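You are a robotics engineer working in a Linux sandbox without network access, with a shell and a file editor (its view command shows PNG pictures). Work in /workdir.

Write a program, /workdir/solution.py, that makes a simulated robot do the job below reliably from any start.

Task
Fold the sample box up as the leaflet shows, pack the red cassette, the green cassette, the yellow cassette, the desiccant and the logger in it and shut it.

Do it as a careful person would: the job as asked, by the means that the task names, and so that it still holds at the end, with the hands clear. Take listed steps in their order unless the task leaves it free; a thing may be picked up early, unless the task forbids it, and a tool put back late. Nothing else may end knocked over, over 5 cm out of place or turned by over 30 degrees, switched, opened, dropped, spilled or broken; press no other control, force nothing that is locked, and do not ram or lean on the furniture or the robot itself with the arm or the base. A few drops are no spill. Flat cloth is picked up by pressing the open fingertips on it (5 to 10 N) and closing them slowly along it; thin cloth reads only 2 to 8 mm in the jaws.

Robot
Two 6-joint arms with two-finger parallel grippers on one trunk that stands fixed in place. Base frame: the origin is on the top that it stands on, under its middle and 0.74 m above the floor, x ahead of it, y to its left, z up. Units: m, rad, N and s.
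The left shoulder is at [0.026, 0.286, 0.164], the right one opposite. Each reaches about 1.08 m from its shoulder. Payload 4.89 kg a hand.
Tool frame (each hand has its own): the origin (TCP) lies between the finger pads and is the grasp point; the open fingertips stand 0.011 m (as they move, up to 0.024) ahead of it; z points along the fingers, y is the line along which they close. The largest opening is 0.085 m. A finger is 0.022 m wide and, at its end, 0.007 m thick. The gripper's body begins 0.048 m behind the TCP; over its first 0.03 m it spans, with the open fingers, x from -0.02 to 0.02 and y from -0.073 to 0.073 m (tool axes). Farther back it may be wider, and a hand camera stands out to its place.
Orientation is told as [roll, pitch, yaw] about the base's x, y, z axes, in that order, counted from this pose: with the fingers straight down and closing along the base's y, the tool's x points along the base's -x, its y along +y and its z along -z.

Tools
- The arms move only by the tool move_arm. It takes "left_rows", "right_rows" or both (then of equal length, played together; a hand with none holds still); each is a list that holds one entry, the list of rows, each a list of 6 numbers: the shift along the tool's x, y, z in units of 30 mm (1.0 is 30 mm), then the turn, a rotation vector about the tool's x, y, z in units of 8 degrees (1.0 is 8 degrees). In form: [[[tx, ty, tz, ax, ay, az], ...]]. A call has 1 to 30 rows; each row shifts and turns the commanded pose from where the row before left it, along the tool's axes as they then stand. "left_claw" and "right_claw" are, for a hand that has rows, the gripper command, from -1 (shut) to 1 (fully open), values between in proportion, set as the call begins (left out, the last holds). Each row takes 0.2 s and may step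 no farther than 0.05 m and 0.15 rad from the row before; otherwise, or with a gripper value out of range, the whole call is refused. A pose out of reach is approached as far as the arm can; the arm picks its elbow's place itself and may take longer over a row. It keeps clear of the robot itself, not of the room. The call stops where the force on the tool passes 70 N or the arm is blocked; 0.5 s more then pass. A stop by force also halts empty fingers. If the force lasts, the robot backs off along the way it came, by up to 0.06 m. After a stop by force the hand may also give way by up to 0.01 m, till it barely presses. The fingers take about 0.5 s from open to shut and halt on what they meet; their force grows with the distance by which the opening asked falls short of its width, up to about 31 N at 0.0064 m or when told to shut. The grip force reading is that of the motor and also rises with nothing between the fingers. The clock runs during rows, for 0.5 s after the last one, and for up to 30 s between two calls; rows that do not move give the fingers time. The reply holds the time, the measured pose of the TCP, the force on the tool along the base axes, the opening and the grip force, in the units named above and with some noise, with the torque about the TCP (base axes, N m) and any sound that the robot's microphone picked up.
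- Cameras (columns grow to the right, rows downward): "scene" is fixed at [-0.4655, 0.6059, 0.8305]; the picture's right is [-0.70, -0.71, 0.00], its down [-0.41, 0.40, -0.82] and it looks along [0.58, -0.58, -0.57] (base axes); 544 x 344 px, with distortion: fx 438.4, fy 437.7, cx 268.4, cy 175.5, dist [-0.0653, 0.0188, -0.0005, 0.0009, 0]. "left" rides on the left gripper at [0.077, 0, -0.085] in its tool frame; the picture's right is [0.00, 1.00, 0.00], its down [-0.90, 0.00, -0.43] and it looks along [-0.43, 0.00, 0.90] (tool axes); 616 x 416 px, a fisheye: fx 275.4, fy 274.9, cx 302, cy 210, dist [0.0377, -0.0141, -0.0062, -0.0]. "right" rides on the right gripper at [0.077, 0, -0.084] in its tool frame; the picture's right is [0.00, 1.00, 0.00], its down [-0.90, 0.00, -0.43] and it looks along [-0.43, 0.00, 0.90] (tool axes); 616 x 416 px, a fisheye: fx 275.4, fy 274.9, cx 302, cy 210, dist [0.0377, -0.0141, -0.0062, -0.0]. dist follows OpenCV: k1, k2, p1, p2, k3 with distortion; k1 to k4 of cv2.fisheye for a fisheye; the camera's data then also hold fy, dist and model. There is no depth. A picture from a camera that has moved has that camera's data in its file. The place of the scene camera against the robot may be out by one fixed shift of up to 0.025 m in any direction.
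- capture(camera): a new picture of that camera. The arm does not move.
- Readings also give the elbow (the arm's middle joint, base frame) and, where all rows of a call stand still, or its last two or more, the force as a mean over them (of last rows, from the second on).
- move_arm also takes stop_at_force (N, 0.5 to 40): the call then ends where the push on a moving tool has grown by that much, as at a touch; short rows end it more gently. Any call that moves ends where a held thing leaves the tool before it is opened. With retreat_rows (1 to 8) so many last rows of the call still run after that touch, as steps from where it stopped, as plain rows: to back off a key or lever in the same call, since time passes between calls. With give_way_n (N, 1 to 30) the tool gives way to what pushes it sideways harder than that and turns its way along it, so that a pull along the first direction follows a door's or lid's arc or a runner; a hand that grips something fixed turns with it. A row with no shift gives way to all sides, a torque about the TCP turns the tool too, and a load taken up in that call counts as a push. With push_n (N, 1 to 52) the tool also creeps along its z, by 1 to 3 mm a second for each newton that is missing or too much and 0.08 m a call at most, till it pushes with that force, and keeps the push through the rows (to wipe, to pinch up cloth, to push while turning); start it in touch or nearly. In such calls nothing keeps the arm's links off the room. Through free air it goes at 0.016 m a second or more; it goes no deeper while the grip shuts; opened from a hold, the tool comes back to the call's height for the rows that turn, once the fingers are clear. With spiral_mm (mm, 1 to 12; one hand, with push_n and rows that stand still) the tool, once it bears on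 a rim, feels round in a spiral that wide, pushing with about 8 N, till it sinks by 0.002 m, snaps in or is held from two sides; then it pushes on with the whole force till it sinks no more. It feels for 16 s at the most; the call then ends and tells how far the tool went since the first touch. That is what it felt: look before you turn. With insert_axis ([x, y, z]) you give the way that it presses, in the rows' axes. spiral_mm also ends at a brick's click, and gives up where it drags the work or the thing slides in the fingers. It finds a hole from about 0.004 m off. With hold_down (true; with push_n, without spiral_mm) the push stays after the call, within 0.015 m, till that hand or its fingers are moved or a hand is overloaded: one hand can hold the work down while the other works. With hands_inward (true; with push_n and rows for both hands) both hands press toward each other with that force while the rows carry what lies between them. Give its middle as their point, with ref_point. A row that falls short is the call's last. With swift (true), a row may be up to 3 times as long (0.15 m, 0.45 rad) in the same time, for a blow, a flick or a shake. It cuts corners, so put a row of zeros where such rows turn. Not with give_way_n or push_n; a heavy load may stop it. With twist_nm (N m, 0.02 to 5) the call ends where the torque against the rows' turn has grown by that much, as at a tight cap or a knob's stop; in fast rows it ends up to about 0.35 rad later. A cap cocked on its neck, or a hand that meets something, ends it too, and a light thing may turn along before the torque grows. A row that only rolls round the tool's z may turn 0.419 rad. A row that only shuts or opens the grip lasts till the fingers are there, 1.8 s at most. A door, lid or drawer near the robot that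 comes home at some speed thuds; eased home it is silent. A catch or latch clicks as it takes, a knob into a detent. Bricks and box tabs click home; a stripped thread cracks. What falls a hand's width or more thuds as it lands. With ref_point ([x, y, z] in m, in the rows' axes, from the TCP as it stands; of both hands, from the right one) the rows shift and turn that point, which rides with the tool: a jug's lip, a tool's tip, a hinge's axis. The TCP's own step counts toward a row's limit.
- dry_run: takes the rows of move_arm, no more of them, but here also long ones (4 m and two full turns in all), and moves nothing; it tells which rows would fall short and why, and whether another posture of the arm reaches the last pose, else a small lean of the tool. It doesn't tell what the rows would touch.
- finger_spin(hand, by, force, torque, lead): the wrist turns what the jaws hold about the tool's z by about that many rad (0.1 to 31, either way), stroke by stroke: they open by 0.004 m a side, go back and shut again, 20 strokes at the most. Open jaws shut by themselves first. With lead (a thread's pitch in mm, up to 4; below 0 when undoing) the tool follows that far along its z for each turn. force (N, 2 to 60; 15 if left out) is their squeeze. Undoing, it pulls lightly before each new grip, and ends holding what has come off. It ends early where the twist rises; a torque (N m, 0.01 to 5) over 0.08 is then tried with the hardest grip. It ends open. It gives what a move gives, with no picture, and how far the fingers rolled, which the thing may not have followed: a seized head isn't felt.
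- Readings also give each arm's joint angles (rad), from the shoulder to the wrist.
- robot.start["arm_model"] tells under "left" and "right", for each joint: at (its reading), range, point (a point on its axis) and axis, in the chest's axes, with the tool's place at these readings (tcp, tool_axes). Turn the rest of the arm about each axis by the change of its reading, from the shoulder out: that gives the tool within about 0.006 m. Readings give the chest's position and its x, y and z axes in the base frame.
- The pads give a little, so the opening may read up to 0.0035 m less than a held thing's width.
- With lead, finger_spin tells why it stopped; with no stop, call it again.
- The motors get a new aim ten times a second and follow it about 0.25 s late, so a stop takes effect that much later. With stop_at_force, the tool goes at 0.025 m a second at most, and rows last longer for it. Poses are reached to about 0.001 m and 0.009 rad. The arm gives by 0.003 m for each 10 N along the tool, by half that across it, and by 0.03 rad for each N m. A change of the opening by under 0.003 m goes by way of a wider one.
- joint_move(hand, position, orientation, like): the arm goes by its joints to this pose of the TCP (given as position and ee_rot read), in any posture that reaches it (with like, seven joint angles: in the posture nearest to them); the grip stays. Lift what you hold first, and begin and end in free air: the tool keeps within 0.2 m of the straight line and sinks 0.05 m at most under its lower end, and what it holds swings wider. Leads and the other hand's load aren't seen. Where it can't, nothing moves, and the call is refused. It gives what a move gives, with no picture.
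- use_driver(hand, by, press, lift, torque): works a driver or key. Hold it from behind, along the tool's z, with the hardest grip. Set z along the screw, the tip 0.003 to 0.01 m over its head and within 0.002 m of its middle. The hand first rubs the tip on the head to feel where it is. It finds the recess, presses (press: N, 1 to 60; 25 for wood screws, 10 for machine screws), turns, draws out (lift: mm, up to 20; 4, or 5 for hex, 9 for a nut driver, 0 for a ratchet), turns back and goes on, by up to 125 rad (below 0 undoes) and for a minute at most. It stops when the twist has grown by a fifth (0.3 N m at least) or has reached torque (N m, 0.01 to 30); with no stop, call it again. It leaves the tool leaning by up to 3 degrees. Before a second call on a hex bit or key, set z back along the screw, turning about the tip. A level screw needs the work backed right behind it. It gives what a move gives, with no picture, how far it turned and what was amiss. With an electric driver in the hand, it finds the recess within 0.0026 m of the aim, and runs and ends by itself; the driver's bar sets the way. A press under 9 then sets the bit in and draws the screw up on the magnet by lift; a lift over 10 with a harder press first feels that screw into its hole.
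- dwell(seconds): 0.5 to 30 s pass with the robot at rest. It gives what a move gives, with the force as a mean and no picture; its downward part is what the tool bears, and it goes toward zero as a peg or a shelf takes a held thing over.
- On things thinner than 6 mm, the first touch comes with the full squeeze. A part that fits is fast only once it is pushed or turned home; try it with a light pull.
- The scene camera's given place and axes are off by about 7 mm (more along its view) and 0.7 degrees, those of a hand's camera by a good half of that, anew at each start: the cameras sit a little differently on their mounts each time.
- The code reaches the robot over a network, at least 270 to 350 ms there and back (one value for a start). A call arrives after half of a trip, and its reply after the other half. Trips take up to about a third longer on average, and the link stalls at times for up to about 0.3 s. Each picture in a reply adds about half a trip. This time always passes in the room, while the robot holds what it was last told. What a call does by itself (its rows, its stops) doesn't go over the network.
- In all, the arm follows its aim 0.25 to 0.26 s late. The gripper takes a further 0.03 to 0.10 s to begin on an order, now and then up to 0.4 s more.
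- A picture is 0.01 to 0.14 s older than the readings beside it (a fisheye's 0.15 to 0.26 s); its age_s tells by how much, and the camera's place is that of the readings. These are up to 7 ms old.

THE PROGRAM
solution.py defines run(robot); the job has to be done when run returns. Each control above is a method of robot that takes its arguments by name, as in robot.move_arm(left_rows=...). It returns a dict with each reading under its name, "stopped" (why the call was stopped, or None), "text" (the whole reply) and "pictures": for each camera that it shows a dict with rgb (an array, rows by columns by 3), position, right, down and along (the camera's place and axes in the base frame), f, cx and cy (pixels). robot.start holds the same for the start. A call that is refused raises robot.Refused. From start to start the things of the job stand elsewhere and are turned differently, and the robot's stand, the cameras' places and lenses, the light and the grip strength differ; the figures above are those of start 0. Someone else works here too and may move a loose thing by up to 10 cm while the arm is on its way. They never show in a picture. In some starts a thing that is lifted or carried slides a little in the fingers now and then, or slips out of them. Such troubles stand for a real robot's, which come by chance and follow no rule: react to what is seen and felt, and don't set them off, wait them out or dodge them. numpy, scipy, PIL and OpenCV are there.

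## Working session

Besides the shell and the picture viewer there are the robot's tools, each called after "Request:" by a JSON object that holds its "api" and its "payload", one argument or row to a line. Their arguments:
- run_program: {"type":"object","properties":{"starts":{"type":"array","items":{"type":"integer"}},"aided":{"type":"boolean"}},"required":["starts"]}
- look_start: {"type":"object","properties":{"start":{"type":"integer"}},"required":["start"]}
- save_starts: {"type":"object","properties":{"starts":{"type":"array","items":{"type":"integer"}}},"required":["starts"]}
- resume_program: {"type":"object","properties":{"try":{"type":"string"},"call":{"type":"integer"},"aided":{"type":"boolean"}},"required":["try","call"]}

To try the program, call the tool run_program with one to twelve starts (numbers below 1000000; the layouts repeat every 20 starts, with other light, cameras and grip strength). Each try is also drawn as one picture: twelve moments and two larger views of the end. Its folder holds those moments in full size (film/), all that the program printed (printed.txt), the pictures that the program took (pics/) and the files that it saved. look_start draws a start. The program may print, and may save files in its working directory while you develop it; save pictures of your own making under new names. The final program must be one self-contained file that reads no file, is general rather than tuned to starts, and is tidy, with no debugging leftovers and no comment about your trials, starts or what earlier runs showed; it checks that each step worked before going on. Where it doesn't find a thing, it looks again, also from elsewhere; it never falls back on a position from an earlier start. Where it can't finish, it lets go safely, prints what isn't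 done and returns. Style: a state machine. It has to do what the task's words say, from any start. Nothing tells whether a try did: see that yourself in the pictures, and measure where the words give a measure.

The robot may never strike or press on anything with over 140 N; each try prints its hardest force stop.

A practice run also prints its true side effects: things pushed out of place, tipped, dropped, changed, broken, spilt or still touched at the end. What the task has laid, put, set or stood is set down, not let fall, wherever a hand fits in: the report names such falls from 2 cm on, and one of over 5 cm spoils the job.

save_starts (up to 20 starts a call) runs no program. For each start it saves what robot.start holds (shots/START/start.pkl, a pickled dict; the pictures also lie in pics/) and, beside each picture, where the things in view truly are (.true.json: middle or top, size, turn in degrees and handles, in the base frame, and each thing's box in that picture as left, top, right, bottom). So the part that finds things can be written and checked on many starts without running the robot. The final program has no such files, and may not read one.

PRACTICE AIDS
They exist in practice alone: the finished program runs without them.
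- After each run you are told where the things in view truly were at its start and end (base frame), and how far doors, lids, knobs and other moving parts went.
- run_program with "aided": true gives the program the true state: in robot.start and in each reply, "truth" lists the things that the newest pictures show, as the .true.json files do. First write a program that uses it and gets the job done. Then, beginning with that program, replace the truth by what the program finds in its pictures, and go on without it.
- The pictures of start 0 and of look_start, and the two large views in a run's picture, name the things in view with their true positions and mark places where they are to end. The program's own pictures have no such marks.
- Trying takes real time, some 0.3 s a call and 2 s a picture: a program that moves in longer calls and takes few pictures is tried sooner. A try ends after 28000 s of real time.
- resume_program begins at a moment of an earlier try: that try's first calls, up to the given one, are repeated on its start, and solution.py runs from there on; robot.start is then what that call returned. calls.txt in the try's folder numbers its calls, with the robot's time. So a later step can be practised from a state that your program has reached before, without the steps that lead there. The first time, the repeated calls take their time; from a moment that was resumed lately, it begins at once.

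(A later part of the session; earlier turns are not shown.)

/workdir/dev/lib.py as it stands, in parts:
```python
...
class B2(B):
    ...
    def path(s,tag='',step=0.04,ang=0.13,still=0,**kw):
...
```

```bash
cd /workdir && cat src/e_arms.py src/b_model.py src/a_geom.py; cat dev/harness.py; cat dev/craft.py; cat dev/pv.py
```

```text
# ---------------------------------------------------------------- the arms

class Trouble(Exception):
    """A step did not go as planned; the state machine clears the hands and tries again."""


class Slipped(Trouble):
    """A carried thing has left the fingers."""


class Arms:
    """Moves the hands through poses, each a pair of the TCP's position and the tool's axes."""

    WRIST_BACK, BASE_ROOM = 0.25, 0.272

    def __init__(self, robot):
        self.robot = robot
        self.reply = robot.start
        self.bases = {hand: np.array(robot.start['arm_model'][hand]['point'][0][:2]) for hand in HANDS}
        self.opening = {hand: robot.start[f'{hand}_opening'] for hand in HANDS}
        self.mounts = {hand: np.zeros(6) for hand in HANDS}
        self.aim = {hand: self.pose(hand) for hand in HANDS}
        self.clicks = 0

    def pose(self, hand):
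        return np.array(self.reply[f'{hand}_position']), tool_axes(self.reply[f'{hand}_ee_rot'])

    def tip(self, hand):
        position, axes = self.pose(hand)
        return position + axes[:, 2] * tip_ahead(self.width(hand))

    def force(self, hand):
        return np.array(self.reply.get(f'{hand}_mean force', self.reply[f'{hand}_force']))

    def width(self, hand):
        return self.reply[f'{hand}_opening']

    def view(self, hand):
        return View(hand, self.robot.capture(camera=hand)['pictures'][hand], self.mounts[hand])

    def wait(self, seconds):
        self.reply = self.robot.dwell(seconds=seconds)

    @staticmethod
    def azimuth(hand, axes):
        """The camera's bearing, counted the way that this hand's wrist can turn."""
        middle = SIDES[hand] * np.radians(135)
        return middle + wrap(np.arctan2(axes[1, 0], axes[0, 0]) - middle)

    def between(self, hand, start, end):
        """A function from 0..1 to the poses on the way, and the angle turned on it."""
        a, b = self.azimuth(hand, start[1]), self.azimuth(hand, end[1])
        lean = yawed(-a) @ start[1]
        change = Rotation.from_matrix(lean.T @ yawed(-b) @ end[1]).as_rotvec()

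        def at(t):
            return start[0] + (end[0] - start[0]) * t, yawed(a + (b - a) * t) @ lean @ turn(change * t)
        return at, abs(b - a) + np.linalg.norm(change)

    @staticmethod
    def rows(start, poses):
        rows = []
        for (p0, R0), (p1, R1) in zip([start] + poses, poses):
            row = np.r_[R0.T @ (p1 - p0) / 0.03, Rotation.from_matrix(R0.T @ R1).as_rotvec() / np.radians(8)]
            rows.append(row.round(7).tolist())
        return rows

    def steps(self, paths, step, angle=0.14):
        """Cut the hands' paths, of equally many poses, into equally many small steps."""
        dense = {hand: [] for hand in paths}
        last = {hand: self.aim[hand] for hand in paths}
        for poses in zip(*paths.values()):
            legs = {hand: self.between(hand, last[hand], pose) for hand, pose in zip(paths, poses)}
            count = max(max(np.linalg.norm(pose[0] - last[hand][0]) / step, legs[hand][1] / angle) for hand, pose in zip(paths, poses))
            count = max(1, int(np.ceil(count - 1e-6)))
            for hand, pose in zip(paths, poses):
                dense[hand] += [legs[hand][0](k / count) for k in range(1, count + 1)]
                last[hand] = pose
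        return dense

    def move(self, paths, step=0.04, still=0, openings=None, touch=None, carrying=False):
        """Run the hands along paths.  With touch (N) the move ends at such a push, and True is returned."""
        options = {} if touch is None else {'stop_at_force': touch}
        for hand, opening in (openings or {}).items():
            self.opening[hand] = opening
            options[f'{hand}_claw'] = float(np.clip(opening / 0.0425 - 1, -1, 1))
        dense = {hand: poses + poses[-1:] * still for hand, poses in self.steps(paths, step).items()}
        while any(dense.values()):
            now = {hand: poses[:30] for hand, poses in dense.items()}
            rows = {f'{hand}_rows': [self.rows(self.aim[hand], poses)] for hand, poses in now.items()}
            self.reply = self.robot.move_arm(**rows, **options)
            text, stopped = self.reply['text'], self.reply['stopped']
            self.clicks += sum(line.count('click') for line in text.splitlines() if 'heard' in line)
            if not stopped and 'out of reach' not in text:
                self.aim.update({hand: poses[-1] for hand, poses in now.items()})
                dense = {hand: poses[30:] for hand, poses in dense.items()}
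                continue
            self.aim.update({hand: self.pose(hand) for hand in paths})
            if not stopped:
                raise Trouble('a pose is out of reach')
            if 'left the tool' in stopped:
                if carrying:
                    raise Slipped(stopped)
                row = int(re.search(r'row (\d+)', text).group(1))
                dense = self.steps({hand: poses[row - 1:] for hand, poses in dense.items()}, step)
                continue
            if touch is not None and 'as was asked' in stopped:
                return True
            raise Trouble(stopped)
        return False

    def mend_aim(self, hand):
        """Rows are relative, so the pose that they count from can stray; after a free move, the hand shows by how much."""
        (position, axes), (aimed, aimed_axes) = self.pose(hand), self.aim[hand]
        if np.linalg.norm(self.force(hand)) < 2.2:
            share = np.clip(np.linalg.norm(position - aimed) / 0.004, 0.35, 0.9)
            astray = Rotation.from_matrix(aimed_axes.T @ axes).as_rotvec()
            self.aim[hand] = aimed + share * (position - aimed), aimed_axes @ turn(0.25 * astray)

    def go(self, hand, *poses, opening=None, **options):
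        return self.move({hand: list(poses)}, openings=None if opening is None else {hand: opening}, **options)

    def shift(self, hand, by, **options):
        position, axes = self.aim[hand]
        return self.go(hand, (position + by, axes), **options)

    def grip(self, hand, opening, still=4):
        self.go(hand, self.aim[hand], opening=opening, still=still)

    def route(self, hand, goal, height):
        """Up to height, across and round the arm's own base, and down to goal."""
        def raised(pose):
            return np.r_[pose[0][:2], max(pose[0][2], height)], pose[1]

        def from_base(pose):
            return (pose[0] - self.WRIST_BACK * pose[1][:, 2])[:2] - self.bases[hand]

        start = raised(self.aim[hand])
        room = min(self.BASE_ROOM, np.linalg.norm(from_base(start)), np.linalg.norm(from_base(goal)))
        leg = self.between(hand, start, raised(goal))[0]
        poses = []
        for t in np.linspace(0, 1, 5):
            position, axes = leg(t)
            out = from_base((position, axes))
            lack = max(0., (room + 0.006 * (0 < t < 1)) / np.linalg.norm(out) - 1)
            poses.append((position + np.r_[out * lack, 0], axes))
        return poses + [goal]

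    def travel(self, goals, height=0.15, **options):
        self.move({hand: self.route(hand, goal, height) for hand, goal in goals.items()}, step=0.048, **options)

    def wrist_outline(self, hand, position, axes):
        """The foremost and lowest points of the wrist's joints, which stand out sideways from the arm's plane."""
        wrist = position - 0.242 * axes[:, 2]
        out = wrist[:2] - self.bases[hand]
        sideways = yawed(np.arctan2(out[1], out[0]) + np.arcsin(min(0.134 / np.linalg.norm(out), 1)))[:, 1]
        onward = np.cross(axes[:, 2], sideways)
        onward /= np.linalg.norm(onward)
        joints = [wrist + 0.025 * onward, wrist - 0.1 * onward + 0.152 * sideways]
        return np.array([joint + 0.055 * np.array(way) for joint in joints for way in ((1, 0, 0), (0, 0, -1))])

    def can_reach(self, hand, *poses):
        dense = self.steps({hand: list(poses)}, step=0.3, angle=1.2)[hand]
        return 'short' not in self.robot.dry_run(**{f'{hand}_rows': [self.rows(self.aim[hand], dense)]})['text']


# ---------------------------------------------------------------- the box's model

CARD = 0.003
SIDE_X, END_Y, EAR_Y, WALL = 0.0815, 0.0865, 0.0835, 0.052
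FRONT_LENGTH, LID_LENGTH = 0.1045, 0.163
WING_X, LID_Y, FLAP_Y = 0.077, -0.137, -0.3
SIDES = {'left': 1, 'right': -1}


def cut_pattern():
    """name: (parent, a point of the crease, the way out from the crease, outline), all on the flat blank."""
    def whole(half):
        return half + [(-x, y) for x, y in half[::-1]]

    panels = {
        'floor': (None, None, None, whole([(SIDE_X, -END_Y), (SIDE_X, END_Y)])),
        'front wall': ('floor', (0, END_Y), (0, 1), whole([(SIDE_X, END_Y), (SIDE_X, 0.137)])),
        'wall top': ('front wall', (0, 0.137), (0, 1), whole([(0.079, 0.137), (0.079, 0.143)])),
        'inner wall': ('wall top', (0, 0.143), (0, 1), whole([(0.079, 0.143), (0.0765, 0.191), (0.062, 0.191), (0.06, 0.194), (0.028, 0.194), (0.026, 0.191)])),
        'back wall': ('floor', (0, -END_Y), (0, -1), whole([(SIDE_X, -END_Y), (SIDE_X, LID_Y)])),
        'lid': ('back wall', (0, LID_Y), (0, -1), whole([(WING_X, LID_Y), (WING_X, FLAP_Y)])),
        'flap': ('lid', (0, FLAP_Y), (0, -1), whole([(0.072, FLAP_Y), (0.062, -0.34)])),
    }
    side = [(SIDE_X, -EAR_Y), (0.1315, -EAR_Y), (0.1315, EAR_Y), (SIDE_X, EAR_Y)]
    ear = [(0.0845, EAR_Y), (0.129, EAR_Y), (0.129, 0.1235), (0.12, 0.1415), (0.0845, 0.1415)]
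    wing = [(WING_X, -0.142), (0.089, -0.147), (0.101, -0.159), (0.11, -0.172), (0.117, -0.187), (0.117, -0.277), (WING_X, -0.294)]
    for name, s in SIDES.items():
        panels[f'{name} side'] = ('floor', (s * SIDE_X, 0), (s, 0), [(s * x, y) for x, y in side])
        panels[f'{name} wing'] = ('lid', (s * WING_X, 0), (s, 0), [(s * x, y) for x, y in wing])
        for end, e in (('front', 1), ('back', -1)):
            panels[f'{name} {end} ear'] = (f'{name} side', (0, e * EAR_Y), (0, e), [(s * x, e * y) for x, y in ear])
    return panels


def rim(outline, spacing=0.006):
    """Points round an outline, corners included, and the outline's direction at each (zero at corners)."""
    points, directions = [], []
    for a, b in zip(np.array(outline, float), np.roll(outline, -1, axis=0)):
        length = np.linalg.norm(b - a)
        count = max(2, round(length / spacing))
        points += [a + (b - a) * k / count for k in range(count)]
        directions += [(b - a) / length * (k > 0) for k in range(count)]
    return np.pad(points, ((0, 0), (0, 1))), np.pad(directions, ((0, 0), (0, 1)))


PANELS = cut_pattern()
HINGES = [name for name in PANELS if name != 'floor']
TRAY = [name for name in HINGES if name not in ('back wall', 'lid', 'flap', 'left wing', 'right wing')]
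RIMS = {name: rim(panel[3]) for name, panel in PANELS.items()}


def place_panels(box):
    """Turn and shift of each panel for a box: a dict of x, y, yaw, tilt and the hinges' angles."""
    tilted = turn([np.radians(box['tilt']), 0, 0])
    pivot = np.array([0, -END_Y, 0])
    R = yawed(box['yaw'])
    placed = {'floor': (R @ tilted, np.array([box['x'], box['y'], 0]) + R @ (pivot - tilted @ pivot))}
    for name in HINGES:
        parent, point, out, _ = PANELS[name]
        R, t = placed[parent]
        c, s = np.cos(np.radians(box[name])), np.sin(np.radians(box[name]))
        out = np.array([*out, 0.])
        fold = np.eye(3) + (c - 1) * (np.outer(out, out) + np.outer(UP, UP)) + s * (np.outer(UP, out) - np.outer(out, UP))
        point = np.array([*point, CARD / 2])
        placed[name] = (R @ fold, t + R @ (point - fold @ point))
    return placed


def rim_points(box):
    """All rim points in the base frame, as [under face, upper face], and the rims' directions."""
    placed = place_panels(box)
    under, upper, along = [], [], []
    for name, (points, directions) in RIMS.items():
        R, t = placed[name]
        under.append(points @ R.T + t)
        upper.append(under[-1] + CARD * R[:, 2])
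        along.append(directions @ R.T)
    return np.array([np.vstack(under), np.vstack(upper)]), np.vstack(along)


def flat_box(x=0., y=0., yaw=0.):
    return {'x': x, 'y': y, 'yaw': yaw, 'tilt': 0., **{name: 0. for name in HINGES}}


"""Fold a mailer box from its flat blank, pack five things in it and shut it.

The job is a state machine (class Job).  Each state acts, looks at what it did and names the next state.
The box is found by fitting the outline of a hinged model to the hand cameras' pictures.
Box frame: origin in the middle of the floor, Y toward the front wall, X toward the left side, z up.
Lengths are in m; angles are in degrees unless they are a yaw, which is in rad.
"""
import re

import cv2
import numpy as np
from scipy import ndimage
from scipy.spatial.transform import Rotation

HANDS = ('left', 'right')
UP = np.array([0., 0., 1.])


# ---------------------------------------------------------------- geometry

def turn(vector):
    return Rotation.from_rotvec(np.asarray(vector, float)).as_matrix()


def yawed(yaw):
    c, s = np.cos(yaw), np.sin(yaw)
    return np.array([[c, -s, 0], [s, c, 0], [0, 0, 1.]])


def wrap(yaw):
    return (yaw + np.pi) % (2 * np.pi) - np.pi


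def polar(radius, angle):
    return radius * np.array([np.cos(np.radians(angle)), np.sin(np.radians(angle))])


def tool_axes(roll_pitch_yaw):
    return Rotation.from_euler('xyz', roll_pitch_yaw).as_matrix() @ np.diag([-1., 1., -1.])


def attitude(azimuth, lean_x=0., lean_y=0.):
    """Fingers down, the camera on the side of azimuth, the hand's body leaning toward +x and +y."""
    return turn(np.radians([-lean_y, lean_x, 0])) @ tool_axes([0, 0, np.radians(azimuth) - np.pi])


def tip_ahead(opening):
    """How far the fingertips stand ahead of the TCP; they swing on parallel links."""
    across = 0.037 - (0.085 - np.clip(opening, 0, 0.085)) / 2
    return 0.011 + np.sqrt(0.05745 ** 2 - across ** 2) - 0.04395


"""dev wrapper: logs estimates against truth, saves views"""
import glob,pickle,sys,time,traceback,os
src=''.join(open(f).read() for f in sorted(glob.glob('/workdir/src/*.py')))
open('whole.py','w').write(src)
exec(compile(src,os.path.abspath('whole.py'),'exec'))
TN={'left lid wing':'left wing','right lid wing':'right wing','lid flap':'flap'}
SH={'left side':'LS','right side':'RS','left front ear':'LFE','right front ear':'RFE','left back ear':'LBE','right back ear':'RBE','front wall':'FW','wall top':'WT','inner wall':'IW','back wall':'BW','lid':'LID','flap':'FL','left wing':'LW','right wing':'RW'}
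class Spy:
    def __init__(s,r):
        s.r=r; s.start=r.start; s.Refused=r.Refused; s.n=0; s.T={}; s.fresh={}; s.note(r.start); s.caps=[]; s.job=None; s.state=''
    def note(s,r):
        s.fresh={TN.get(n:=t['name'].replace('sample box ',''),n):t for t in r.get('truth') or []} or s.fresh
        for n,t in s.fresh.items():
            o=s.T.get(n)
            if o and 'now' not in t and 'centre' in t and not n.endswith('inside') and s.n:
                d=np.linalg.norm(np.subtract(t['centre'],o['centre']))
                if d>(0.012 if n!='sample box' else 0.03) or abs(t.get('tilt',0)-o.get('tilt',0))>20: log(f'  #{s.n} MOVED',n,o['centre'],t['centre'],'tilt',t.get('tilt'),'yaw',o.get('yaw'),t.get('yaw'),f='moved.txt')
        s.T.update(s.fresh)
    def ang(s): return ' '.join(f"{SH[n]}={t['now']:.0f}" for n,t in sorted(s.fresh.items()) if 'now' in t and abs(t['now'])>=.8)
    def __getattr__(s,name):
        def f(**k):
            t0=time.time(); r=getattr(s.r,name)(**k); s.n+=1; t1=time.time(); s.note(r); log(s.n,name,f'{t1-t0:.1f} {time.time()-t1:.1f}',r.get('t'),f='times.txt')
            if name=='capture':
                p={a:b for a,b in r['pictures'][k['camera']].items()}
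                os.makedirs('caps',exist_ok=True); dump(f'caps/{s.n}.pkl',dict(mounts=s.job.arms.mounts,n=s.n,state=s.state,hand=k['camera'],pic=p,truth=r.get('truth'),T=dict(s.T),box=dict(s.job.box) if s.job.box else None,locked=s.job.locked))
            elif name=='dry_run':
                if 'short' in r['text']: log(f'  #{s.n} dry',r['text'][:160].replace('\n',' '),f='moves.txt')
            else:
                ex=' '.join(l for l in r['text'].split('\n') if not l.startswith(('t:','left_','right_','chest','left joints allow','right joints allow','head pan','stops so far')))
                ex=ex.replace('the force on the tool changed by as much as was asked','TOUCH').split('; the commanded')[0]
                st=[x.name for x in traceback.extract_stack() if x.filename.endswith('whole.py')]
                st=[x for x in st if x not in('run','move','go','travel','shift','step_by','grip')]
                for h in HANDS:
                    if h+'_rows' in k or (name=='dwell' and h=='left'):
                        R=tool_axes(r[h+'_ee_rot']); p=np.array(r[h+'_position'])+R[:,2]*tip_ahead(r[h+'_opening']); F=np.array(r[h+'_force'])
                        b=s.T.get('sample box'); bs=''
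                        if b: Q=yawed(-np.radians(b['yaw']+180)); p=Q@(p-[*b['centre'][:2],0]); F=Q@F; bs=f"B({b['centre'][0]*1000:.0f},{b['centre'][1]*1000:.0f},{b['yaw']%360-180:.0f}{',t%d'%b['tilt'] if b['tilt'] else ''})"
                        log(f'#{s.n}','.'.join(st[-2:]),h[0],*(f'{v*1000:.1f}' for v in p),'F',*F.round(0).astype(int),f"o{r[h+'_opening']*1000:.1f}",ex[:170],'|',bs,s.ang(),f='moves.txt')
                if ex and 'TOUCH' not in ex: log(f'  #{s.n}','.'.join(st[-2:]),ex[:200])
            return r
        return f
def dump(f,o):
    with open(f,'wb') as h: pickle.dump(o,h)
def log(*a,f='log.txt'):
    with open(f,'a') as o: print(*a,file=o)
def compare(spy,job,tag):
    b=job.box; t=spy.T.get('sample box')
    if not t: log(f'  #{spy.n}',tag,f"est({b['x']*1000:.0f},{b['y']*1000:.0f},{np.degrees(b['yaw']):.0f})",*[f'{SH[n]}={b[n]:.0f}' for n in HINGES if abs(b[n])>1 and not(job.locked and b[n]==90)]); return
    e=[(b['x']-t['centre'][0])*1000,(b['y']-t['centre'][1])*1000,np.degrees(wrap(b['yaw']-np.radians(t['yaw']+180)))]
    off=[f"{SH[n]}={b[n]:.0f}/{spy.fresh[n]['now']:.0f}" for n in HINGES if n in spy.fresh and abs(b[n]-spy.fresh[n]['now'])>6]
    log(f'  #{spy.n}',tag,f"({t['centre'][0]*1000:.0f},{t['centre'][1]*1000:.0f},{t['yaw']%360-180:.0f}) err",*(f'{v:.1f}' for v in e),'BIG' if max(abs(e[0]),abs(e[1]))>2 or abs(e[2])>1.3 else '',*off)
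STATES=[n for n,f in vars(Job).items() if callable(f) and f.__code__.co_argcount==1 and n not in('run','let_go','rest_right','still_to_fold','rolled','squared','check_folds','pinch_front','press_held_wall','start_lid','raise_lid','tuck_flap')]
class Halt(BaseException): pass
def dev(robot,resume=None,stop=None,hack=None):
    spy=Spy(robot); job=spy.job=Job(spy)
    def wrapf(n,before=None,after=None):
        f=getattr(job,n)
        def g(*a,**k):
            if before: before(n,a)
            try: r=f(*a,**k)
            except Trouble as t:
                if n in STATES: log('!! TROUBLE',n,f'#{spy.n}',t)
                raise
            if after: after(n,a,r)
            return r
        setattr(job,n,g)
    def enter(n,a):
        if n==stop: raise Halt
        spy.state=n; log(f'== {n} #{spy.n} t={job.arms.reply["t"]:.0f}',spy.ang()); log('==',n,f='moves.txt')
        d={k:v for k,v in vars(job).items() if k!='arms' and not callable(v)}
        d=dict(d,items=[{k:v for k,v in vars(i).items() if k!='looks'} for i in job.items],clutter=job.clutter and vars(job.clutter))
        pickle.dump((n,spy.n,d,{k:v for k,v in vars(job.arms).items() if k not in('robot','reply') and not callable(v)}),open(f'st_{spy.n}.pkl','wb'))
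    for n in STATES: wrapf(n,enter)
    for n in ('read_box','glance','raise_lid'): wrapf(n,None,lambda n,a,r:compare(spy,job,n+(' FAIL' if r is False else '')))
    def ilog(n,a,r):
        it=a[0]; t=spy.T.get(it.name)
        log(f'  #{spy.n}',n,it.name,it.place.round(3),r or '',('err',((it.place-t['centre'][:2])*1000).round(1).tolist(),'z',t['centre'][2],'tilt',t['tilt']) if t else '')
    for n in ('pick','carry','set_down','seek'): wrapf(n,None,ilog)
    om=job.arms.mend_aim
    def mend(h):
        a=job.arms; e=(a.pose(h)[0]-a.aim[h][0])*1000; an=Rotation.from_matrix(a.pose(h)[1].T@a.aim[h][1]).magnitude(); o=a.aim[h]; om(h)
        log(spy.n,h[0],*e.round(1),f'{an:.3f}',f'F{np.linalg.norm(a.force(h)):.1f}','MENDED' if a.aim[h] is not o else '',f='aim.txt')
    job.arms.mend_aim=mend
    if hack: hack(job)
    if resume:
        n,k,d,ar=pickle.load(open(resume,'rb')); spy.n=k
        for i,v in zip(job.items,d.pop('items')): vars(i).update(v)
        c=d.pop('clutter'); job.clutter=Clutter.__new__(Clutter); vars(job.clutter).update(c); vars(job).update(d); vars(job.arms).update(ar)
        job.survey=lambda:n
    try: job.run()
    except Halt: pass
    except Exception: log(traceback.format_exc()[-900:]); raise
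    finally:
        log('END',f'#{spy.n}',spy.ang(),'cpu',round(time.process_time()))
"""craft.py run state lastpic_left lastpic_right out [angles as name=deg ...]: a harness state from an unaided try's pictures"""
import sys,glob,json,pickle
exec(''.join(open(f).read() for f in sorted(glob.glob('/workdir/src/[a-d]_*.py'))))
from PIL import Image
run=glob.glob(f'/workdir/runs/{sys.argv[1]}*')[0]
mounts={h:np.zeros(6) for h in HANDS}
def V(f):
    p=json.load(open(f[:-4]+'.json')); p['rgb']=np.array(Image.open(f).convert('RGB')); h=f.split('_')[-1][:-4]
    return View(h,p,mounts[h])
fs=[f for f in sorted(glob.glob(run+'/pics/*.png')) if '/000_' not in f]
right=[V(f) for f in fs[:3]]; left=[V(f) for f in fs[3:6]]
box=search_box(left+right,flat_box(0.15,-0.12),0.22,np.pi); box,m,_=fit_box(left+right,box,POSE_SPREADS,mounts); print(m,mounts)
left+=[V(f) for f in fs[6:14]]; wall=find_wall(left[:7]); items=packing_list()
for i in items: i.find(left+right,agreeing=2)
cl=Clutter(left,wall,items)
SH={'LS':'left side','RS':'right side','LFE':'left front ear','RFE':'right front ear','LBE':'left back ear','RBE':'right back ear','FW':'front wall','WT':'wall top','IW':'inner wall','BW':'back wall','LID':'lid','FL':'flap','LW':'left wing','RW':'right wing','x':'x','y':'y'}
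box=flat_box(); box.update({SH[a.split('=')[0]]:float(a.split('=')[1]) for a in sys.argv[6:]})
vs=[V(glob.glob(f'{run}/pics/{int(n):03d}_*.png')[0]) for n in sys.argv[3:5]]
box=search_box(vs,box,0.02,0.1,0.01)
box,m,_=fit_box(vs,box,{**POSE_SPREADS,**{n:8. for n in HINGES if box[n]}}); print(m,{k:round(float(v),4) for k,v in box.items() if v})
d=dict(box=box,locked=box['inner wall']>80,working=[],items=[{k:v for k,v in vars(i).items() if k!='looks'} for i in items],clutter=vars(cl))
pickle.dump((sys.argv[2],0,d,dict(mounts=mounts)),open(sys.argv[5],'wb'))
import sys,glob,cv2,numpy as np
run=glob.glob(f'/workdir/runs/{sys.argv[1]}*')[0]; ims=[]
for n in sys.argv[2:]:
    f=glob.glob(f'{run}/pics/{int(n):03d}_*.png')[0]; im=cv2.imread(f); im=cv2.resize(im,(616,416)); cv2.putText(im,f.split('/')[-1],(5,20),0,0.7,(0,0,255),2); ims.append(im)
while len(ims)%3: ims.append(ims[0]*0)
cv2.imwrite('/workdir/v/a.png',np.vstack([np.hstack(ims[i:i+3]) for i in range(0,len(ims),3)]))
```

```bash
cd /workdir && ls runs/079_start81 runs/079_start81/pics | head -120; tail -80 runs/079_start81/calls.txt | cut -c1-200
```

```text
runs/079_start81:
calls.txt
film
film.png
pics
printed.txt
solution.py

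runs/079_start81/pics:
000_left.json
000_left.png
000_right.json
000_right.png
000_scene.json
000_scene.png
004_right.json
004_right.png
007_right.json
007_right.png
009_right.json
009_right.png
013_left.json
013_left.png
016_left.json
016_left.png
018_left.json
018_left.png
021_left.json
021_left.png
023_left.json
023_left.png
026_left.json
026_left.png
028_left.json
028_left.png
031_left.json
031_left.png
033_left.json
033_left.png
036_left.json
036_left.png
039_left.json
039_left.png
044_left.json
044_left.png
065_left.json
065_left.png
066_right.json
066_right.png
074_left.json
074_left.png
079_left.json
079_left.png
080_right.json
080_right.png
085_left.json
085_left.png
103_left.json
103_left.png
104_right.json
104_right.png
115_left.json
115_left.png
116_right.json
116_right.png
122_right.json
122_right.png
148_left.json
148_left.png
149_right.json
149_right.png
159_left.json
159_left.png
160_right.json
160_right.png
164_right.json
164_right.png
180_left.json
180_left.png
181_right.json
181_right.png
191_left.json
191_left.png
192_right.json
192_right.png
202_left.json
202_left.png
203_right.json
203_right.png
207_left.json
207_left.png
222_left.json
222_left.png
223_right.json
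223_right.png
227_left.json
227_left.png
245_left.json
245_left.png
246_right.json
246_right.png
250_left.json
250_left.png
283_left.json
283_left.png
284_right.json
284_right.png
294_left.json
294_left.png
295_right.json
295_right.png
299_left.json
299_left.png
310_left.json
310_left.png
318_left.json
318_left.png
319_right.json
319_right.png
328_left.json
487 1155.5 s move_arm
488 1157.2 s move_arm
489 1158.8 s move_arm
490 1160.2 s move_arm
491 1161.7 s move_arm
492 1164.3 s move_arm
493 1166.0 s move_arm
494 1168.0 s move_arm
495 1170.1 s move_arm
496 1173.0 s dwell
497 1174.7 s move_arm
498 1177.1 s move_arm
499 1182.9 s dwell
500 1186.8 s move_arm
501 1190.0 s move_arm
502 1192.1 s move_arm
503 1192.4 s capture
504 1192.9 s capture
505 1194.7 s move_arm
506 1196.2 s move_arm
507 1198.5 s move_arm
508 1200.7 s move_arm
509 1202.2 s move_arm
510 1202.5 s capture
511 1203.0 s capture
512 1205.7 s move_arm
513 1208.0 s move_arm
514 1209.4 s move_arm
515 1209.7 s capture
516 1210.2 s capture
517 1213.6 s move_arm
518 1214.9 s move_arm
519 1216.9 s move_arm
520 1219.6 s move_arm
521 1221.0 s move_arm
522 1224.1 s move_arm
523 1226.4 s move_arm
524 1228.0 s move_arm
525 1228.3 s capture
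526 1228.8 s capture
527 1231.6 s move_arm
528 1233.9 s move_arm
529 1235.3 s move_arm
530 1235.7 s capture
531 1236.2 s capture
532 1239.7 s move_arm
533 1241.0 s move_arm
534 1243.1 s move_arm
535 1245.7 s move_arm
536 1247.2 s move_arm
537 1250.3 s move_arm
538 1252.5 s move_arm
539 1254.2 s move_arm
540 1254.5 s capture
541 1255.0 s capture
542 1257.8 s move_arm
543 1260.1 s move_arm
544 1261.5 s move_arm
545 1261.8 s capture
546 1262.4 s capture
547 1265.8 s move_arm
548 1267.1 s move_arm
549 1269.2 s move_arm
550 1271.8 s move_arm
551 1273.3 s move_arm
552 1276.3 s move_arm
553 1278.6 s move_arm
554 1280.2 s move_arm
555 1280.5 s capture
556 1281.0 s capture
557 1283.8 s move_arm
558 1286.1 s move_arm
559 1287.5 s move_arm
560 1287.9 s capture
561 1288.4 s capture
562 1292.3 s move_arm
563 1293.7 s move_arm
564 1295.8 s move_arm
565 1298.6 s move_arm
566 1300.0 s move_arm
```

```bash
cd /workdir && grep -n capture runs/079_start81/calls.txt | tail -32 | tr '\n' ';'; ls runs/079_start81/pics/*.png | tail -36 | xargs -n1 basename | tr '\n' ' '; sed -n 445,490p runs/079_start81/calls.txt | tr '\n' ';'
```

```text
381:381 927.0 s capture;389:389 944.5 s capture;403:403 972.3 s capture;409:409 987.3 s capture;417:417 1004.4 s capture;423:423 1020.3 s capture;431:431 1036.2 s capture;437:437 1051.6 s capture;443:443 1063.9 s capture;445:445 1068.5 s capture;449:449 1076.9 s capture;450:450 1077.4 s capture;454:454 1086.6 s capture;478:478 1139.9 s capture;503:503 1192.4 s capture;504:504 1192.9 s capture;510:510 1202.5 s capture;511:511 1203.0 s capture;515:515 1209.7 s capture;516:516 1210.2 s capture;525:525 1228.3 s capture;526:526 1228.8 s capture;530:530 1235.7 s capture;531:531 1236.2 s capture;540:540 1254.5 s capture;541:541 1255.0 s capture;545:545 1261.8 s capture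;546:546 1262.4 s capture;555:555 1280.5 s capture;556:556 1281.0 s capture;560:560 1287.9 s capture;561:561 1288.4 s capture;405_right.png 410_left.png 417_left.png 426_left.png 433_left.png 442_left.png 456_left.png 463_left.png 471_left.png 477_left.png 486_left.png 492_left.png 498_left.png 500_left.png 504_left.png 505_right.png 510_right.png 534_left.png 560_left.png 561_right.png 567_left.png 568_right.png 573_left.png 574_right.png 583_left.png 584_right.png 588_left.png 589_right.png 598_left.png 599_right.png 603_left.png 604_right.png 614_left.png 615_right.png 619_left.png 620_right.png 445 1068.5 s capture;446 1071.9 s move_arm;447 1075.1 s move_arm;448 1076.5 s move_arm;449 1076.9 s capture;450 1077.4 s capture;451 1080.9 s move_arm;452 1084.2 s move_arm;453 1086.2 s move_arm;454 1086.6 s capture;455 1090.6 s move_arm;456 1092.8 s move_arm;457 1094.5 s move_arm;458 1096.5 s move_arm;459 1098.5 s move_arm;460 1100.5 s move_arm;461 1102.6 s move_arm;462 1104.6 s move_arm;463 1106.6 s move_arm;464 1113.1 s move_arm;465 1114.8 s move_arm;466 1119.8 s move_arm;467 1121.6 s move_arm;468 1123.2 s move_arm;469 1124.8 s move_arm;470 1126.5 s move_arm;471 1128.5 s move_arm;472 1129.8 s move_arm;473 1133.6 s move_arm;474 1135.2 s move_arm;475 1136.9 s move_arm;476 1138.3 s move_arm;477 1139.5 s move_arm;478 1139.9 s capture;479 1141.3 s move_arm;480 1143.2 s move_arm;481 1145.0 s move_arm;482 1146.8 s move_arm;483 1149.1 s move_arm;484 1150.5 s move_arm;485 1152.0 s move_arm;486 1153.9 s move_arm;487 1155.5 s move_arm;488 1157.2 s move_arm;489 1158.8 s move_arm;490 1160.2 s move_arm;
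```

View /workdir/runs/079_start81/film.png

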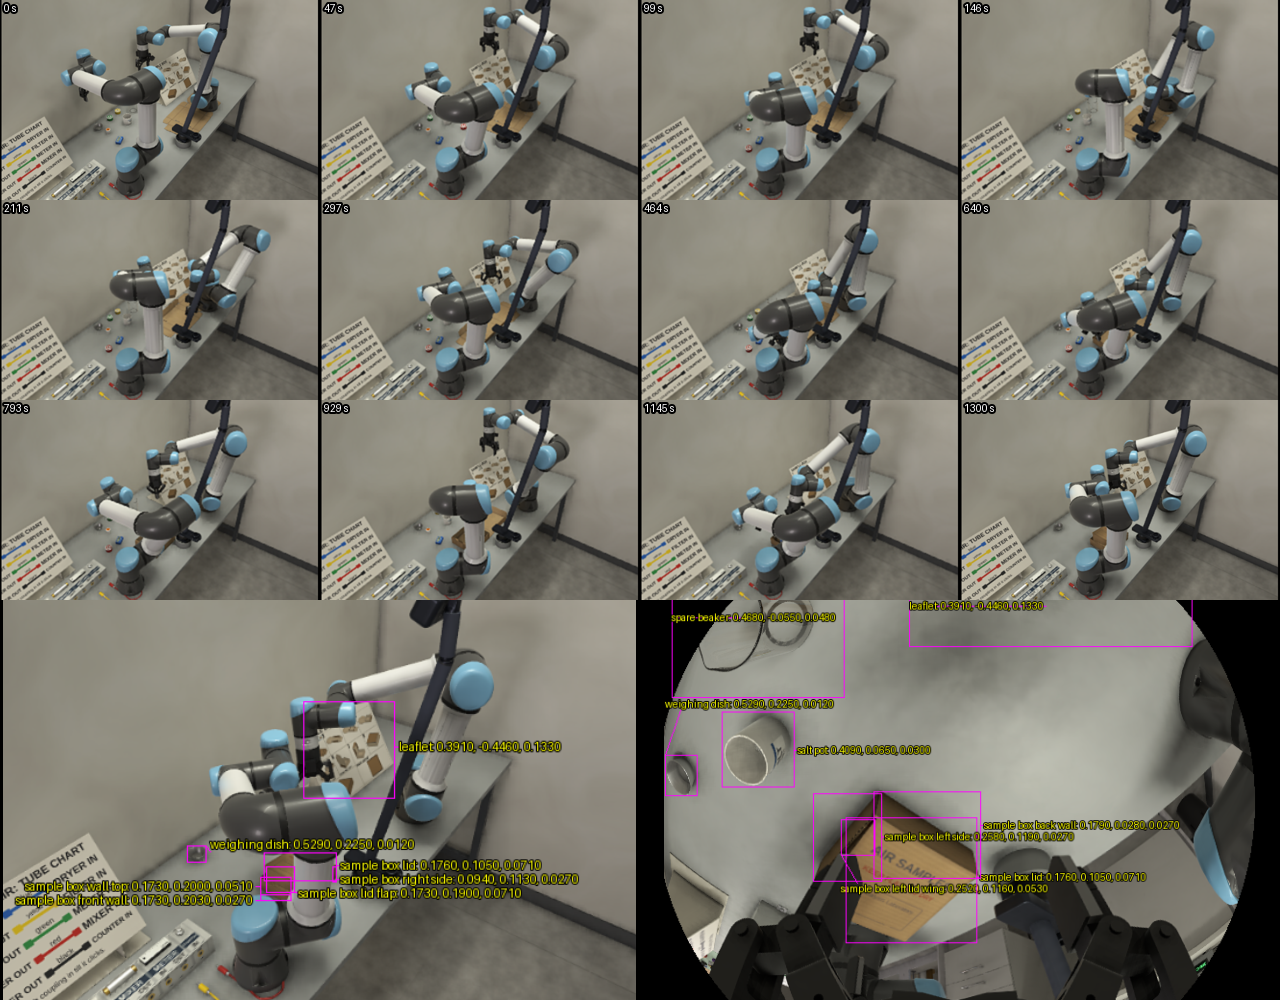

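```bash
cd /workdir && python dev/pv.py 079_start81 498 500 504 505 510 534 560 561 567
```

```text
(no output)
```

View /workdir/v/a.png

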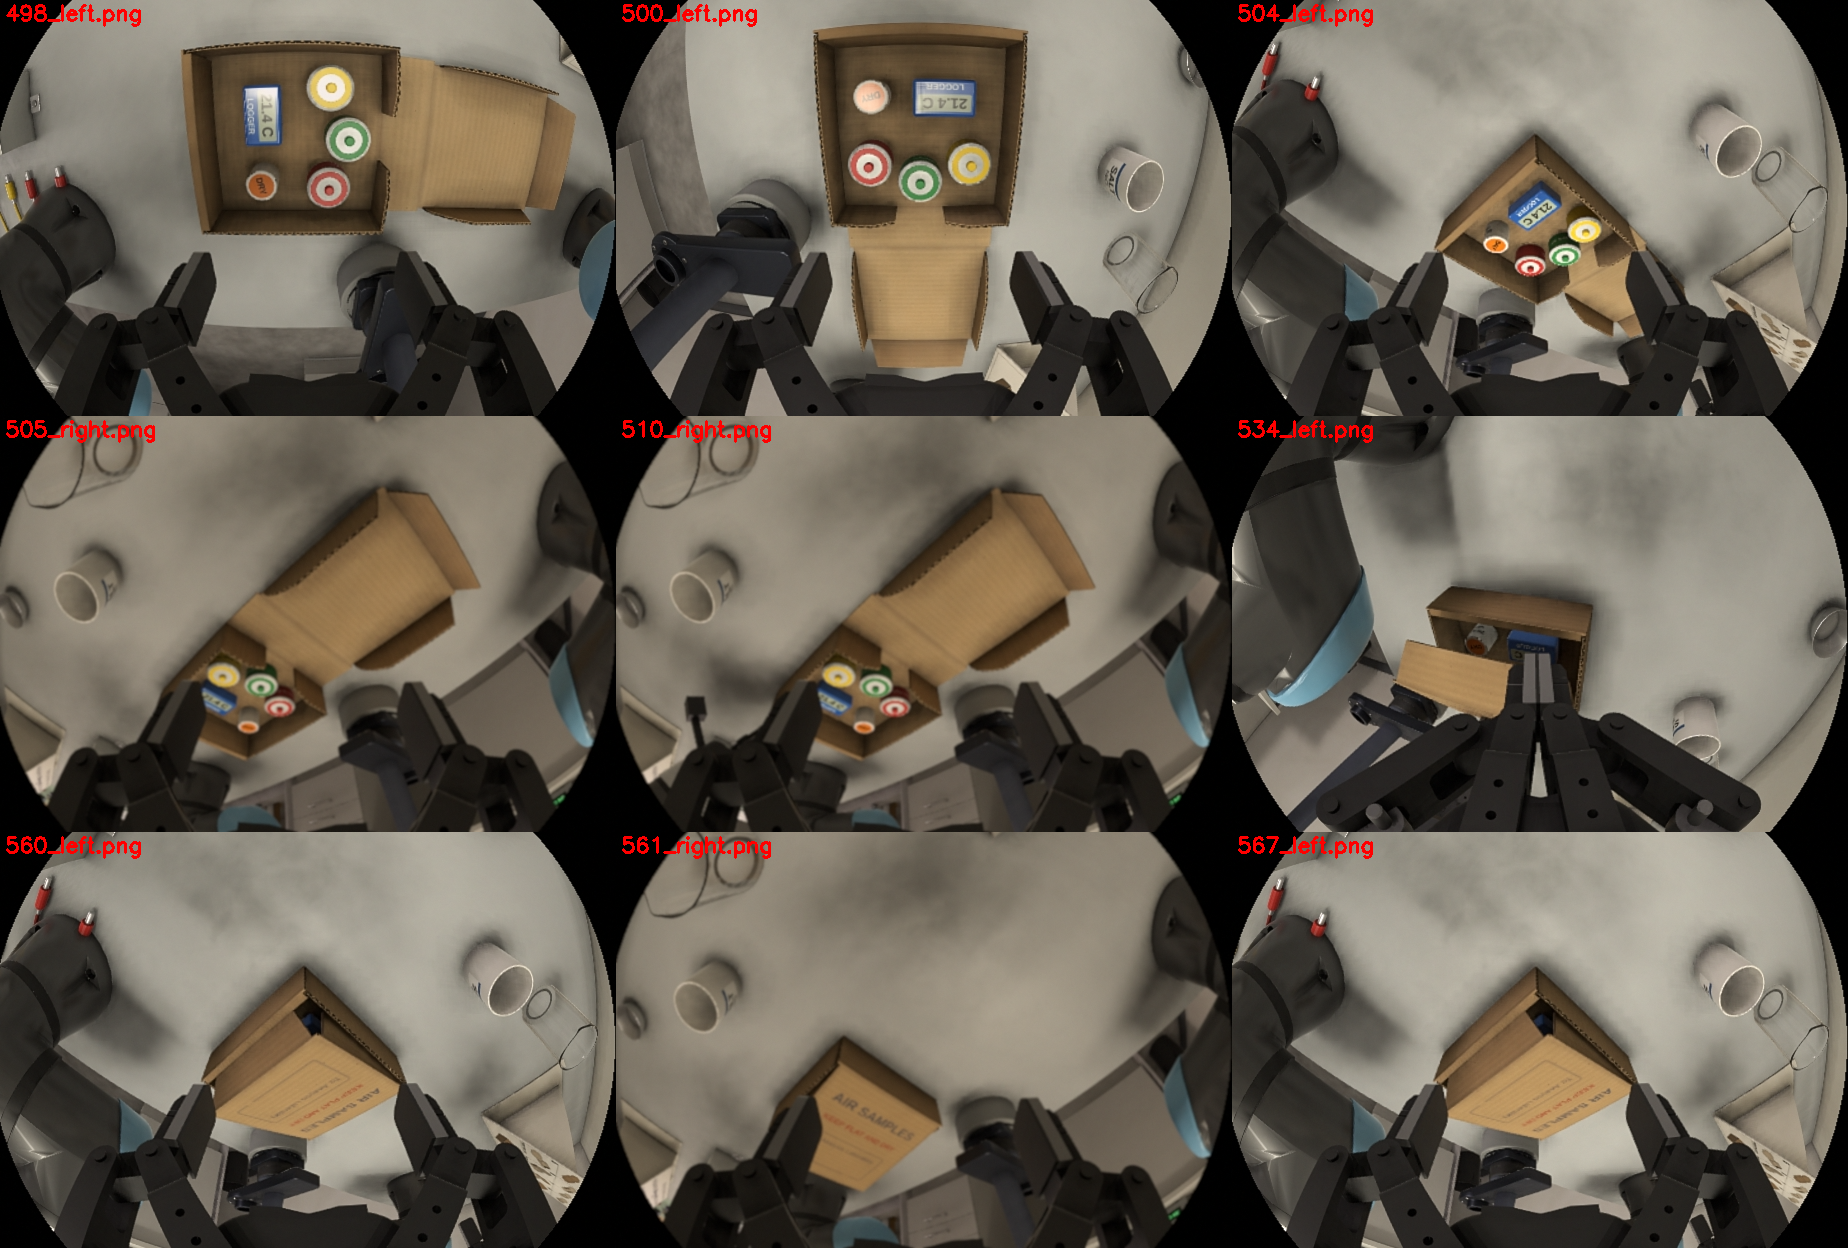

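```bash
cd /workdir && python dev/craft.py 079_start81 shut 504 505 dev/st81.pkl x=0.175 y=0.1 LS=90 RS=90 LFE=90 RFE=90 LBE=90 RBE=90 FW=90 WT=90 IW=90 BW=1 LID=1 FL=57 LW=88 RW=88
cat > solution.py <<'E'
import sys; sys.path.insert(0,'/workdir/dev')
def run(robot):
    import harness
    def hack(job): job.TRIES=1
    harness.dev(robot,resume='/workdir/dev/st81.pkl',stop='stand_clear',hack=hack)
E
```

```text
0.9581673306772909 {'left': array([-0.00082507,  0.00137525, -0.00224717, -0.00117096,  0.00287681,
       -0.00031237]), 'right': array([ 0.00049772, -0.00259718,  0.00586139, -0.00011882,  0.00278977,
       -0.0065686 ])}
0.9507874015748031 {'x': 0.1751, 'y': 0.1017, 'yaw': 0.0037, 'front wall': 87.0842, 'wall top': 83.7725, 'inner wall': 90.246, 'back wall': 2.5758, 'lid': 0.306, 'flap': 55.0713, 'left side': 86.5429, 'left wing': 88.0308, 'left front ear': 89.8734, 'left back ear': 90.0, 'right side': 90.3621, 'right wing': 90.409, 'right front ear': 90.0, 'right back ear': 87.8329}
```

Request:
{"api": "resume_program", "payload": {
  "try": "079_start81",
  "call": 448,
  "aided": true
}}

```text
start 81: the program ran to its end; ended at 1201 s after 59 calls; force stops 0; side effects: none; picture: runs/080_start81/film.png
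truly, at the start (base frame, m): sample box middle [0.104, -0.228, 0.002], turned -178.0 degrees; red cassette middle [0.287, 0.042, 0.016], turned 123.0 degrees; green cassette middle [0.532, 0.114, 0.016], turned -6.0 degrees; yellow cassette middle [0.54, 0.029, 0.016], turned 153.0 degrees; desiccant middle [0.445, 0.213, 0.015], turned -14.0 degrees; logger middle [0.331, 0.227, 0.01], turned -66.0 degrees; weighing dish middle [0.529, 0.225, 0.012], turned -95.0 degrees; spare beaker middle [0.468, -0.055, 0.048], turned -93.0 degrees; leaflet middle [0.391, -0.446, 0.133], turned -92.0 degrees; salt pot middle [0.409, 0.065, 0.03], turned -79.0 degrees; sample box left side middle [0.211, -0.224, 0.002], turned to 0.0 degrees (shut 90.0, open 0.0); sample box left back ear middle [0.215, -0.335, 0.002], turned to 0.0 degrees (shut 90.0, open 0.0); sample box left front ear middle [0.206, -0.112, 0.002], turned to -0.0 degrees (shut 90.0, open 0.0); sample box left lid wing middle [0.209, -0.446, 0.002], turned to 0.0 degrees (shut 90.0, open 0.0)
truly, at the end (base frame, m): sample box wall top middle [0.175, 0.19, 0.052], turned to 90.4 degrees (shut 90.0, open 0.0); sample box lid flap middle [0.175, 0.181, 0.029], turned to 86.6 degrees (shut 90.0, open 0.0); sample box front wall middle [0.175, 0.193, 0.027], turned to 89.4 degrees (shut 90.0, open 0.0); sample box inner wall middle [0.175, 0.186, 0.027], turned to 88.8 degrees (shut 90.0, open 0.0); sample box left lid wing middle [0.252, 0.102, 0.031], turned to 91.7 degrees (shut 90.0, open 0.0); sample box left side middle [0.257, 0.106, 0.027], turned to 89.7 degrees (shut 90.0, open 0.0); sample box lid middle [0.175, 0.099, 0.051], turned to 93.1 degrees (shut 90.0, open 0.0); sample box back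 wall middle [0.175, 0.018, 0.027], turned to 87.5 degrees (shut 90.0, open 0.0); spare beaker middle [0.468, -0.055, 0.048], turned -93.0 degrees; salt pot middle [0.409, 0.065, 0.03], turned -79.0 degrees; sample box right side middle [0.094, 0.106, 0.027], turned to 89.4 degrees (shut 90.0, open 0.0); weighing dish middle [0.529, 0.225, 0.012], turned -95.0 degrees; leaflet middle [0.391, -0.446, 0.133], turned -92.0 degrees
truly, parts that move: sample box left side turns from 90 (shut) to 0 (open) degrees: 0 at the start, 0 to 130.6 on the way, 89.7 at the end; sample box left back ear turns from 90 (shut) to 0 (open) degrees: 0 at the start, 0 to 162.4 on the way, 89.4 at the end; sample box left front ear turns from 90 (shut) to 0 (open) degrees: -0 at the start, -0 to 162.5 on the way, 89.6 at the end; sample box left lid wing turns from 90 (shut) to 0 (open) degrees: 0 at the start, 0 to 156.9 on the way, 91.7 at the end; sample box front wall turns from 90 (shut) to 0 (open) degrees: -0 at the start, -0 to 90.5 on the way, 89.4 at the end; sample box wall top turns from 90 (shut) to 0 (open) degrees: -0 at the start, -0 to 98.6 on the way, 90.4 at the end; sample box inner wall turns from 90 (shut) to 0 (open) degrees: 0 at the start, 0 to 109.9 on the way, 88.8 at the end; sample box right front ear turns from 90 (shut) to 0 (open) degrees: -0 at the start, -0 to 164.9 on the way, 89.6 at the end
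```

```bash
cd /workdir && cp sol_079.py solution.py && cat runs/080_start81/log.txt && grep -A60 'raise_lid' runs/080_start81/moves.txt | tail -48 | cut -c1-210 | sed 's/FW=[0-9]* //; s/IW=[0-9]* //; s/[LR][BF]E=[0-9]* //g; s/WT=[0-9]*//'
```

```text
== shut #0 t=1076 FW=89 IW=88 LBE=87 LFE=90 LS=90 LW=92 LID=-1 RFE=90 WT=92
  #5 read_box (176,101,0) err -1.1 0.7 0.2  WT=84/92
  #9 glance (175,103,0) err -0.1 0.3 0.0  WT=84/92
  #33 raise_lid (176,106,0) err -0.4 0.1 0.2  WT=84/90
  #59 read_box (175,106,0) err -0.1 1.2 -0.0  WT=84/90
END #59 BW=88 FL=87 FW=89 IW=89 LBE=89 LFE=90 LS=90 LW=92 LID=93 RFE=90 WT=90 cpu 2
#20 shut.raise_lid r 15.4 -308.0 36.0 F 1 0 1 o0.0  | B(175,103,0) FL=77 LS=90 LW=92 
#21 shut.raise_lid r 14.5 -118.1 192.9 F 1 0 0 o0.0  | B(175,103,0) FL=58 LS=90 LW=92 LID=8 
#22 raise_lid.gently r -5.8 -90.5 191.9 F -1 -1 0 o0.0  | B(175,103,0) FL=58 LS=90 LID=8 RW=92 
#23 raise_lid.gently r -5.5 -67.1 182.3 F 0 0 0 o0.0  | B(175,103,0) FL=58 LS=90 LID=13 RW=92 
#24 raise_lid.gently r -6.1 -47.9 169.6 F -1 -1 1 o0.0  | B(175,103,0) FL=58 LS=90 LW=92 LID=22 RW=92 
#25 raise_lid.gently r -6.1 -30.5 153.7 F 0 -1 1 o0.0  | B(175,103,0) FL=58 LS=90 LW=92 LID=33 RW=92 
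#26 shut.raise_lid l 45.6 83.4 29.9 F 0 -1 -1 o40.2  | B(175,103,0) FL=58 LS=90 LW=92 LID=33 RW=92 
#27 shut.raise_lid l 77.2 84.9 81.5 F 0 -1 0 o40.2  | B(175,103,0) FL=58 LS=90 LW=92 LID=33 RW=92 
#28 shut.raise_lid l 70.9 141.7 149.2 F 0 0 0 o0.0  | B(175,103,0) BW=90 FL=58 LW=92 LID=32 RW=92 
#29 raise_lid.gently r -6.1 -18.5 135.4 F -1 0 1 o0.0  | B(175,104,0) BW=90 FL=58 LW=92 LID=43 RS=89 RW=92 
#30 raise_lid.gently r -1.7 -9.4 117.5 F 0 0 1 o0.0  | B(175,104,0) BW=90 FL=58 LS=90 LW=92 LID=52 RS=89 RW=92 
#31 raise_lid.gently r -0.2 -6.1 108.2 F 1 -1 0 o0.0  | B(176,105,0) BW=90 FL=58 LS=90 LW=92 LID=57 RS=89 RW=92 
#32 raise_lid.gently r -0.3 -2.7 99.7 F 0 0 1 o0.0  | B(176,106,0) BW=90 FL=58 LS=90 LW=92 LID=62 RS=89 RW=92 
#34 shut.tuck_flap l 24.2 94.7 128.1 F 0 1 0 o0.0  | B(176,106,0) BW=90 FL=58 LS=90 LW=92 LID=62 RS=89 RW=92 
#35 tuck_flap.gently l 23.8 85.5 115.4 F 0 2 0 o0.0  | B(176,105,0) BW=90 FL=64 LW=92 LID=62 RW=92 
#36 shut.tuck_flap r -0.3 -16.7 114.1 F 1 0 -1 o0.0  | B(176,105,0) BW=90 FL=64 LW=92 LID=62 RW=92 
#37 shut.tuck_flap r 25.4 -120.5 38.5 F 0 0 0 o0.0  | B(176,105,0) BW=90 FL=64 LID=63 
#38 tuck_flap.gently r 25.3 -99.9 37.7 F 0 0 0 o0.0  | B(176,105,0) BW=90 FL=64 LW=92 LID=63 
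#39 tuck_flap.gently l 24.9 82.8 111.9 F 0 1 1 o0.0  | B(176,105,0) BW=88 FL=71 LID=64 
#40 tuck_flap.gently l 24.4 82.0 104.5 F 0 1 0 o0.0  | B(176,105,0) BW=88 FL=81 LID=66 
#41 tuck_flap.gently l 24.4 82.3 92.5 F 0 2 1 o0.0  | B(176,105,0) BW=88 FL=90 LID=70 
#42 tuck_flap.gently l 24.2 84.3 81.9 F 0 3 1 o0.0  | B(176,105,0) BW=88 FL=91 LID=74 
#43 tuck_flap.gently l 25.5 86.5 70.7 F 0 2 1 o0.0  | B(176,105,0) BW=87 FL=90 LID=78 
#44 tuck_flap.gently l 24.3 86.9 62.3 F 0 2 0 o0.0  | B(176,105,0) BW=87 FL=93 LID=79 
#45 tuck_flap.gently l 24.4 87.6 57.4 F 0 0 0 o0.0  | B(175,106,0) BW=87 FL=92 
#46 tuck_flap.gently l 25.6 88.3 53.5 F 1 1 2 o0.0  | B(175,106,0) BW=86 FL=92 
#47 shut.tuck_flap l 24.8 99.6 52.5 F 0 0 -1 o0.0  | B(175,106,0) BW=86 FL=92 
#48 shut.tuck_flap l 25.6 111.4 63.4 F 1 0 1 o0.0  | B(175,106,0) BW=86 FL=92 LID=81 
#49 shut.tuck_flap l 25.1 60.9 109.0 F -1 0 0 o0.0  | B(175,106,0) BW=86 FL=92 LID=80 
#50 shut.tuck_flap l 25.6 61.0 53.9 F 0 0 0 o0.0  | B(175,106,0) BW=88 FL=87 LID=93 
#51 tuck_flap.wait l 25.7 61.1 53.7 F 0 1 1 o0.0  | B(175,106,0) BW=88 FL=87 LID=93 
#52 shut.tuck_flap r 28.1 -119.6 39.2 F 1 0 0 o0.0  | B(175,106,0) BW=88 FL=87 LW=92 LID=93 
#53 shut.tuck_flap l 25.2 62.8 84.1 F 1 1 0 o0.0  | B(175,106,0) BW=88 FL=87 LID=93 
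#54 shut.wait l 25.0 62.8 84.0 F 0 0 0 o0.0  | B(175,106,0) BW=88 FL=87 LID=93 
#55 look.stand_back l 90.6 97.1 166.3 F 0 0 0 o0.0  | B(175,106,0) BW=88 LS=90 LW=92 LID=93 RW=91 
#56 look.stand_back r 92.6 -199.7 177.9 F 0 0 0 o0.0  | B(175,106,0) FL=87 LS=90 LW=92 LID=93 
#57 look.stand_back l 92.9 99.4 179.1 F -1 -1 0 o85.1  | B(175,106,0) FL=87 LS=90 LW=92 LID=93 
#57 look.stand_back r 94.9 -200.8 190.8 F 0 0 0 o85.1  | B(175,106,0) FL=87 LS=90 LW=92 LID=93 
```

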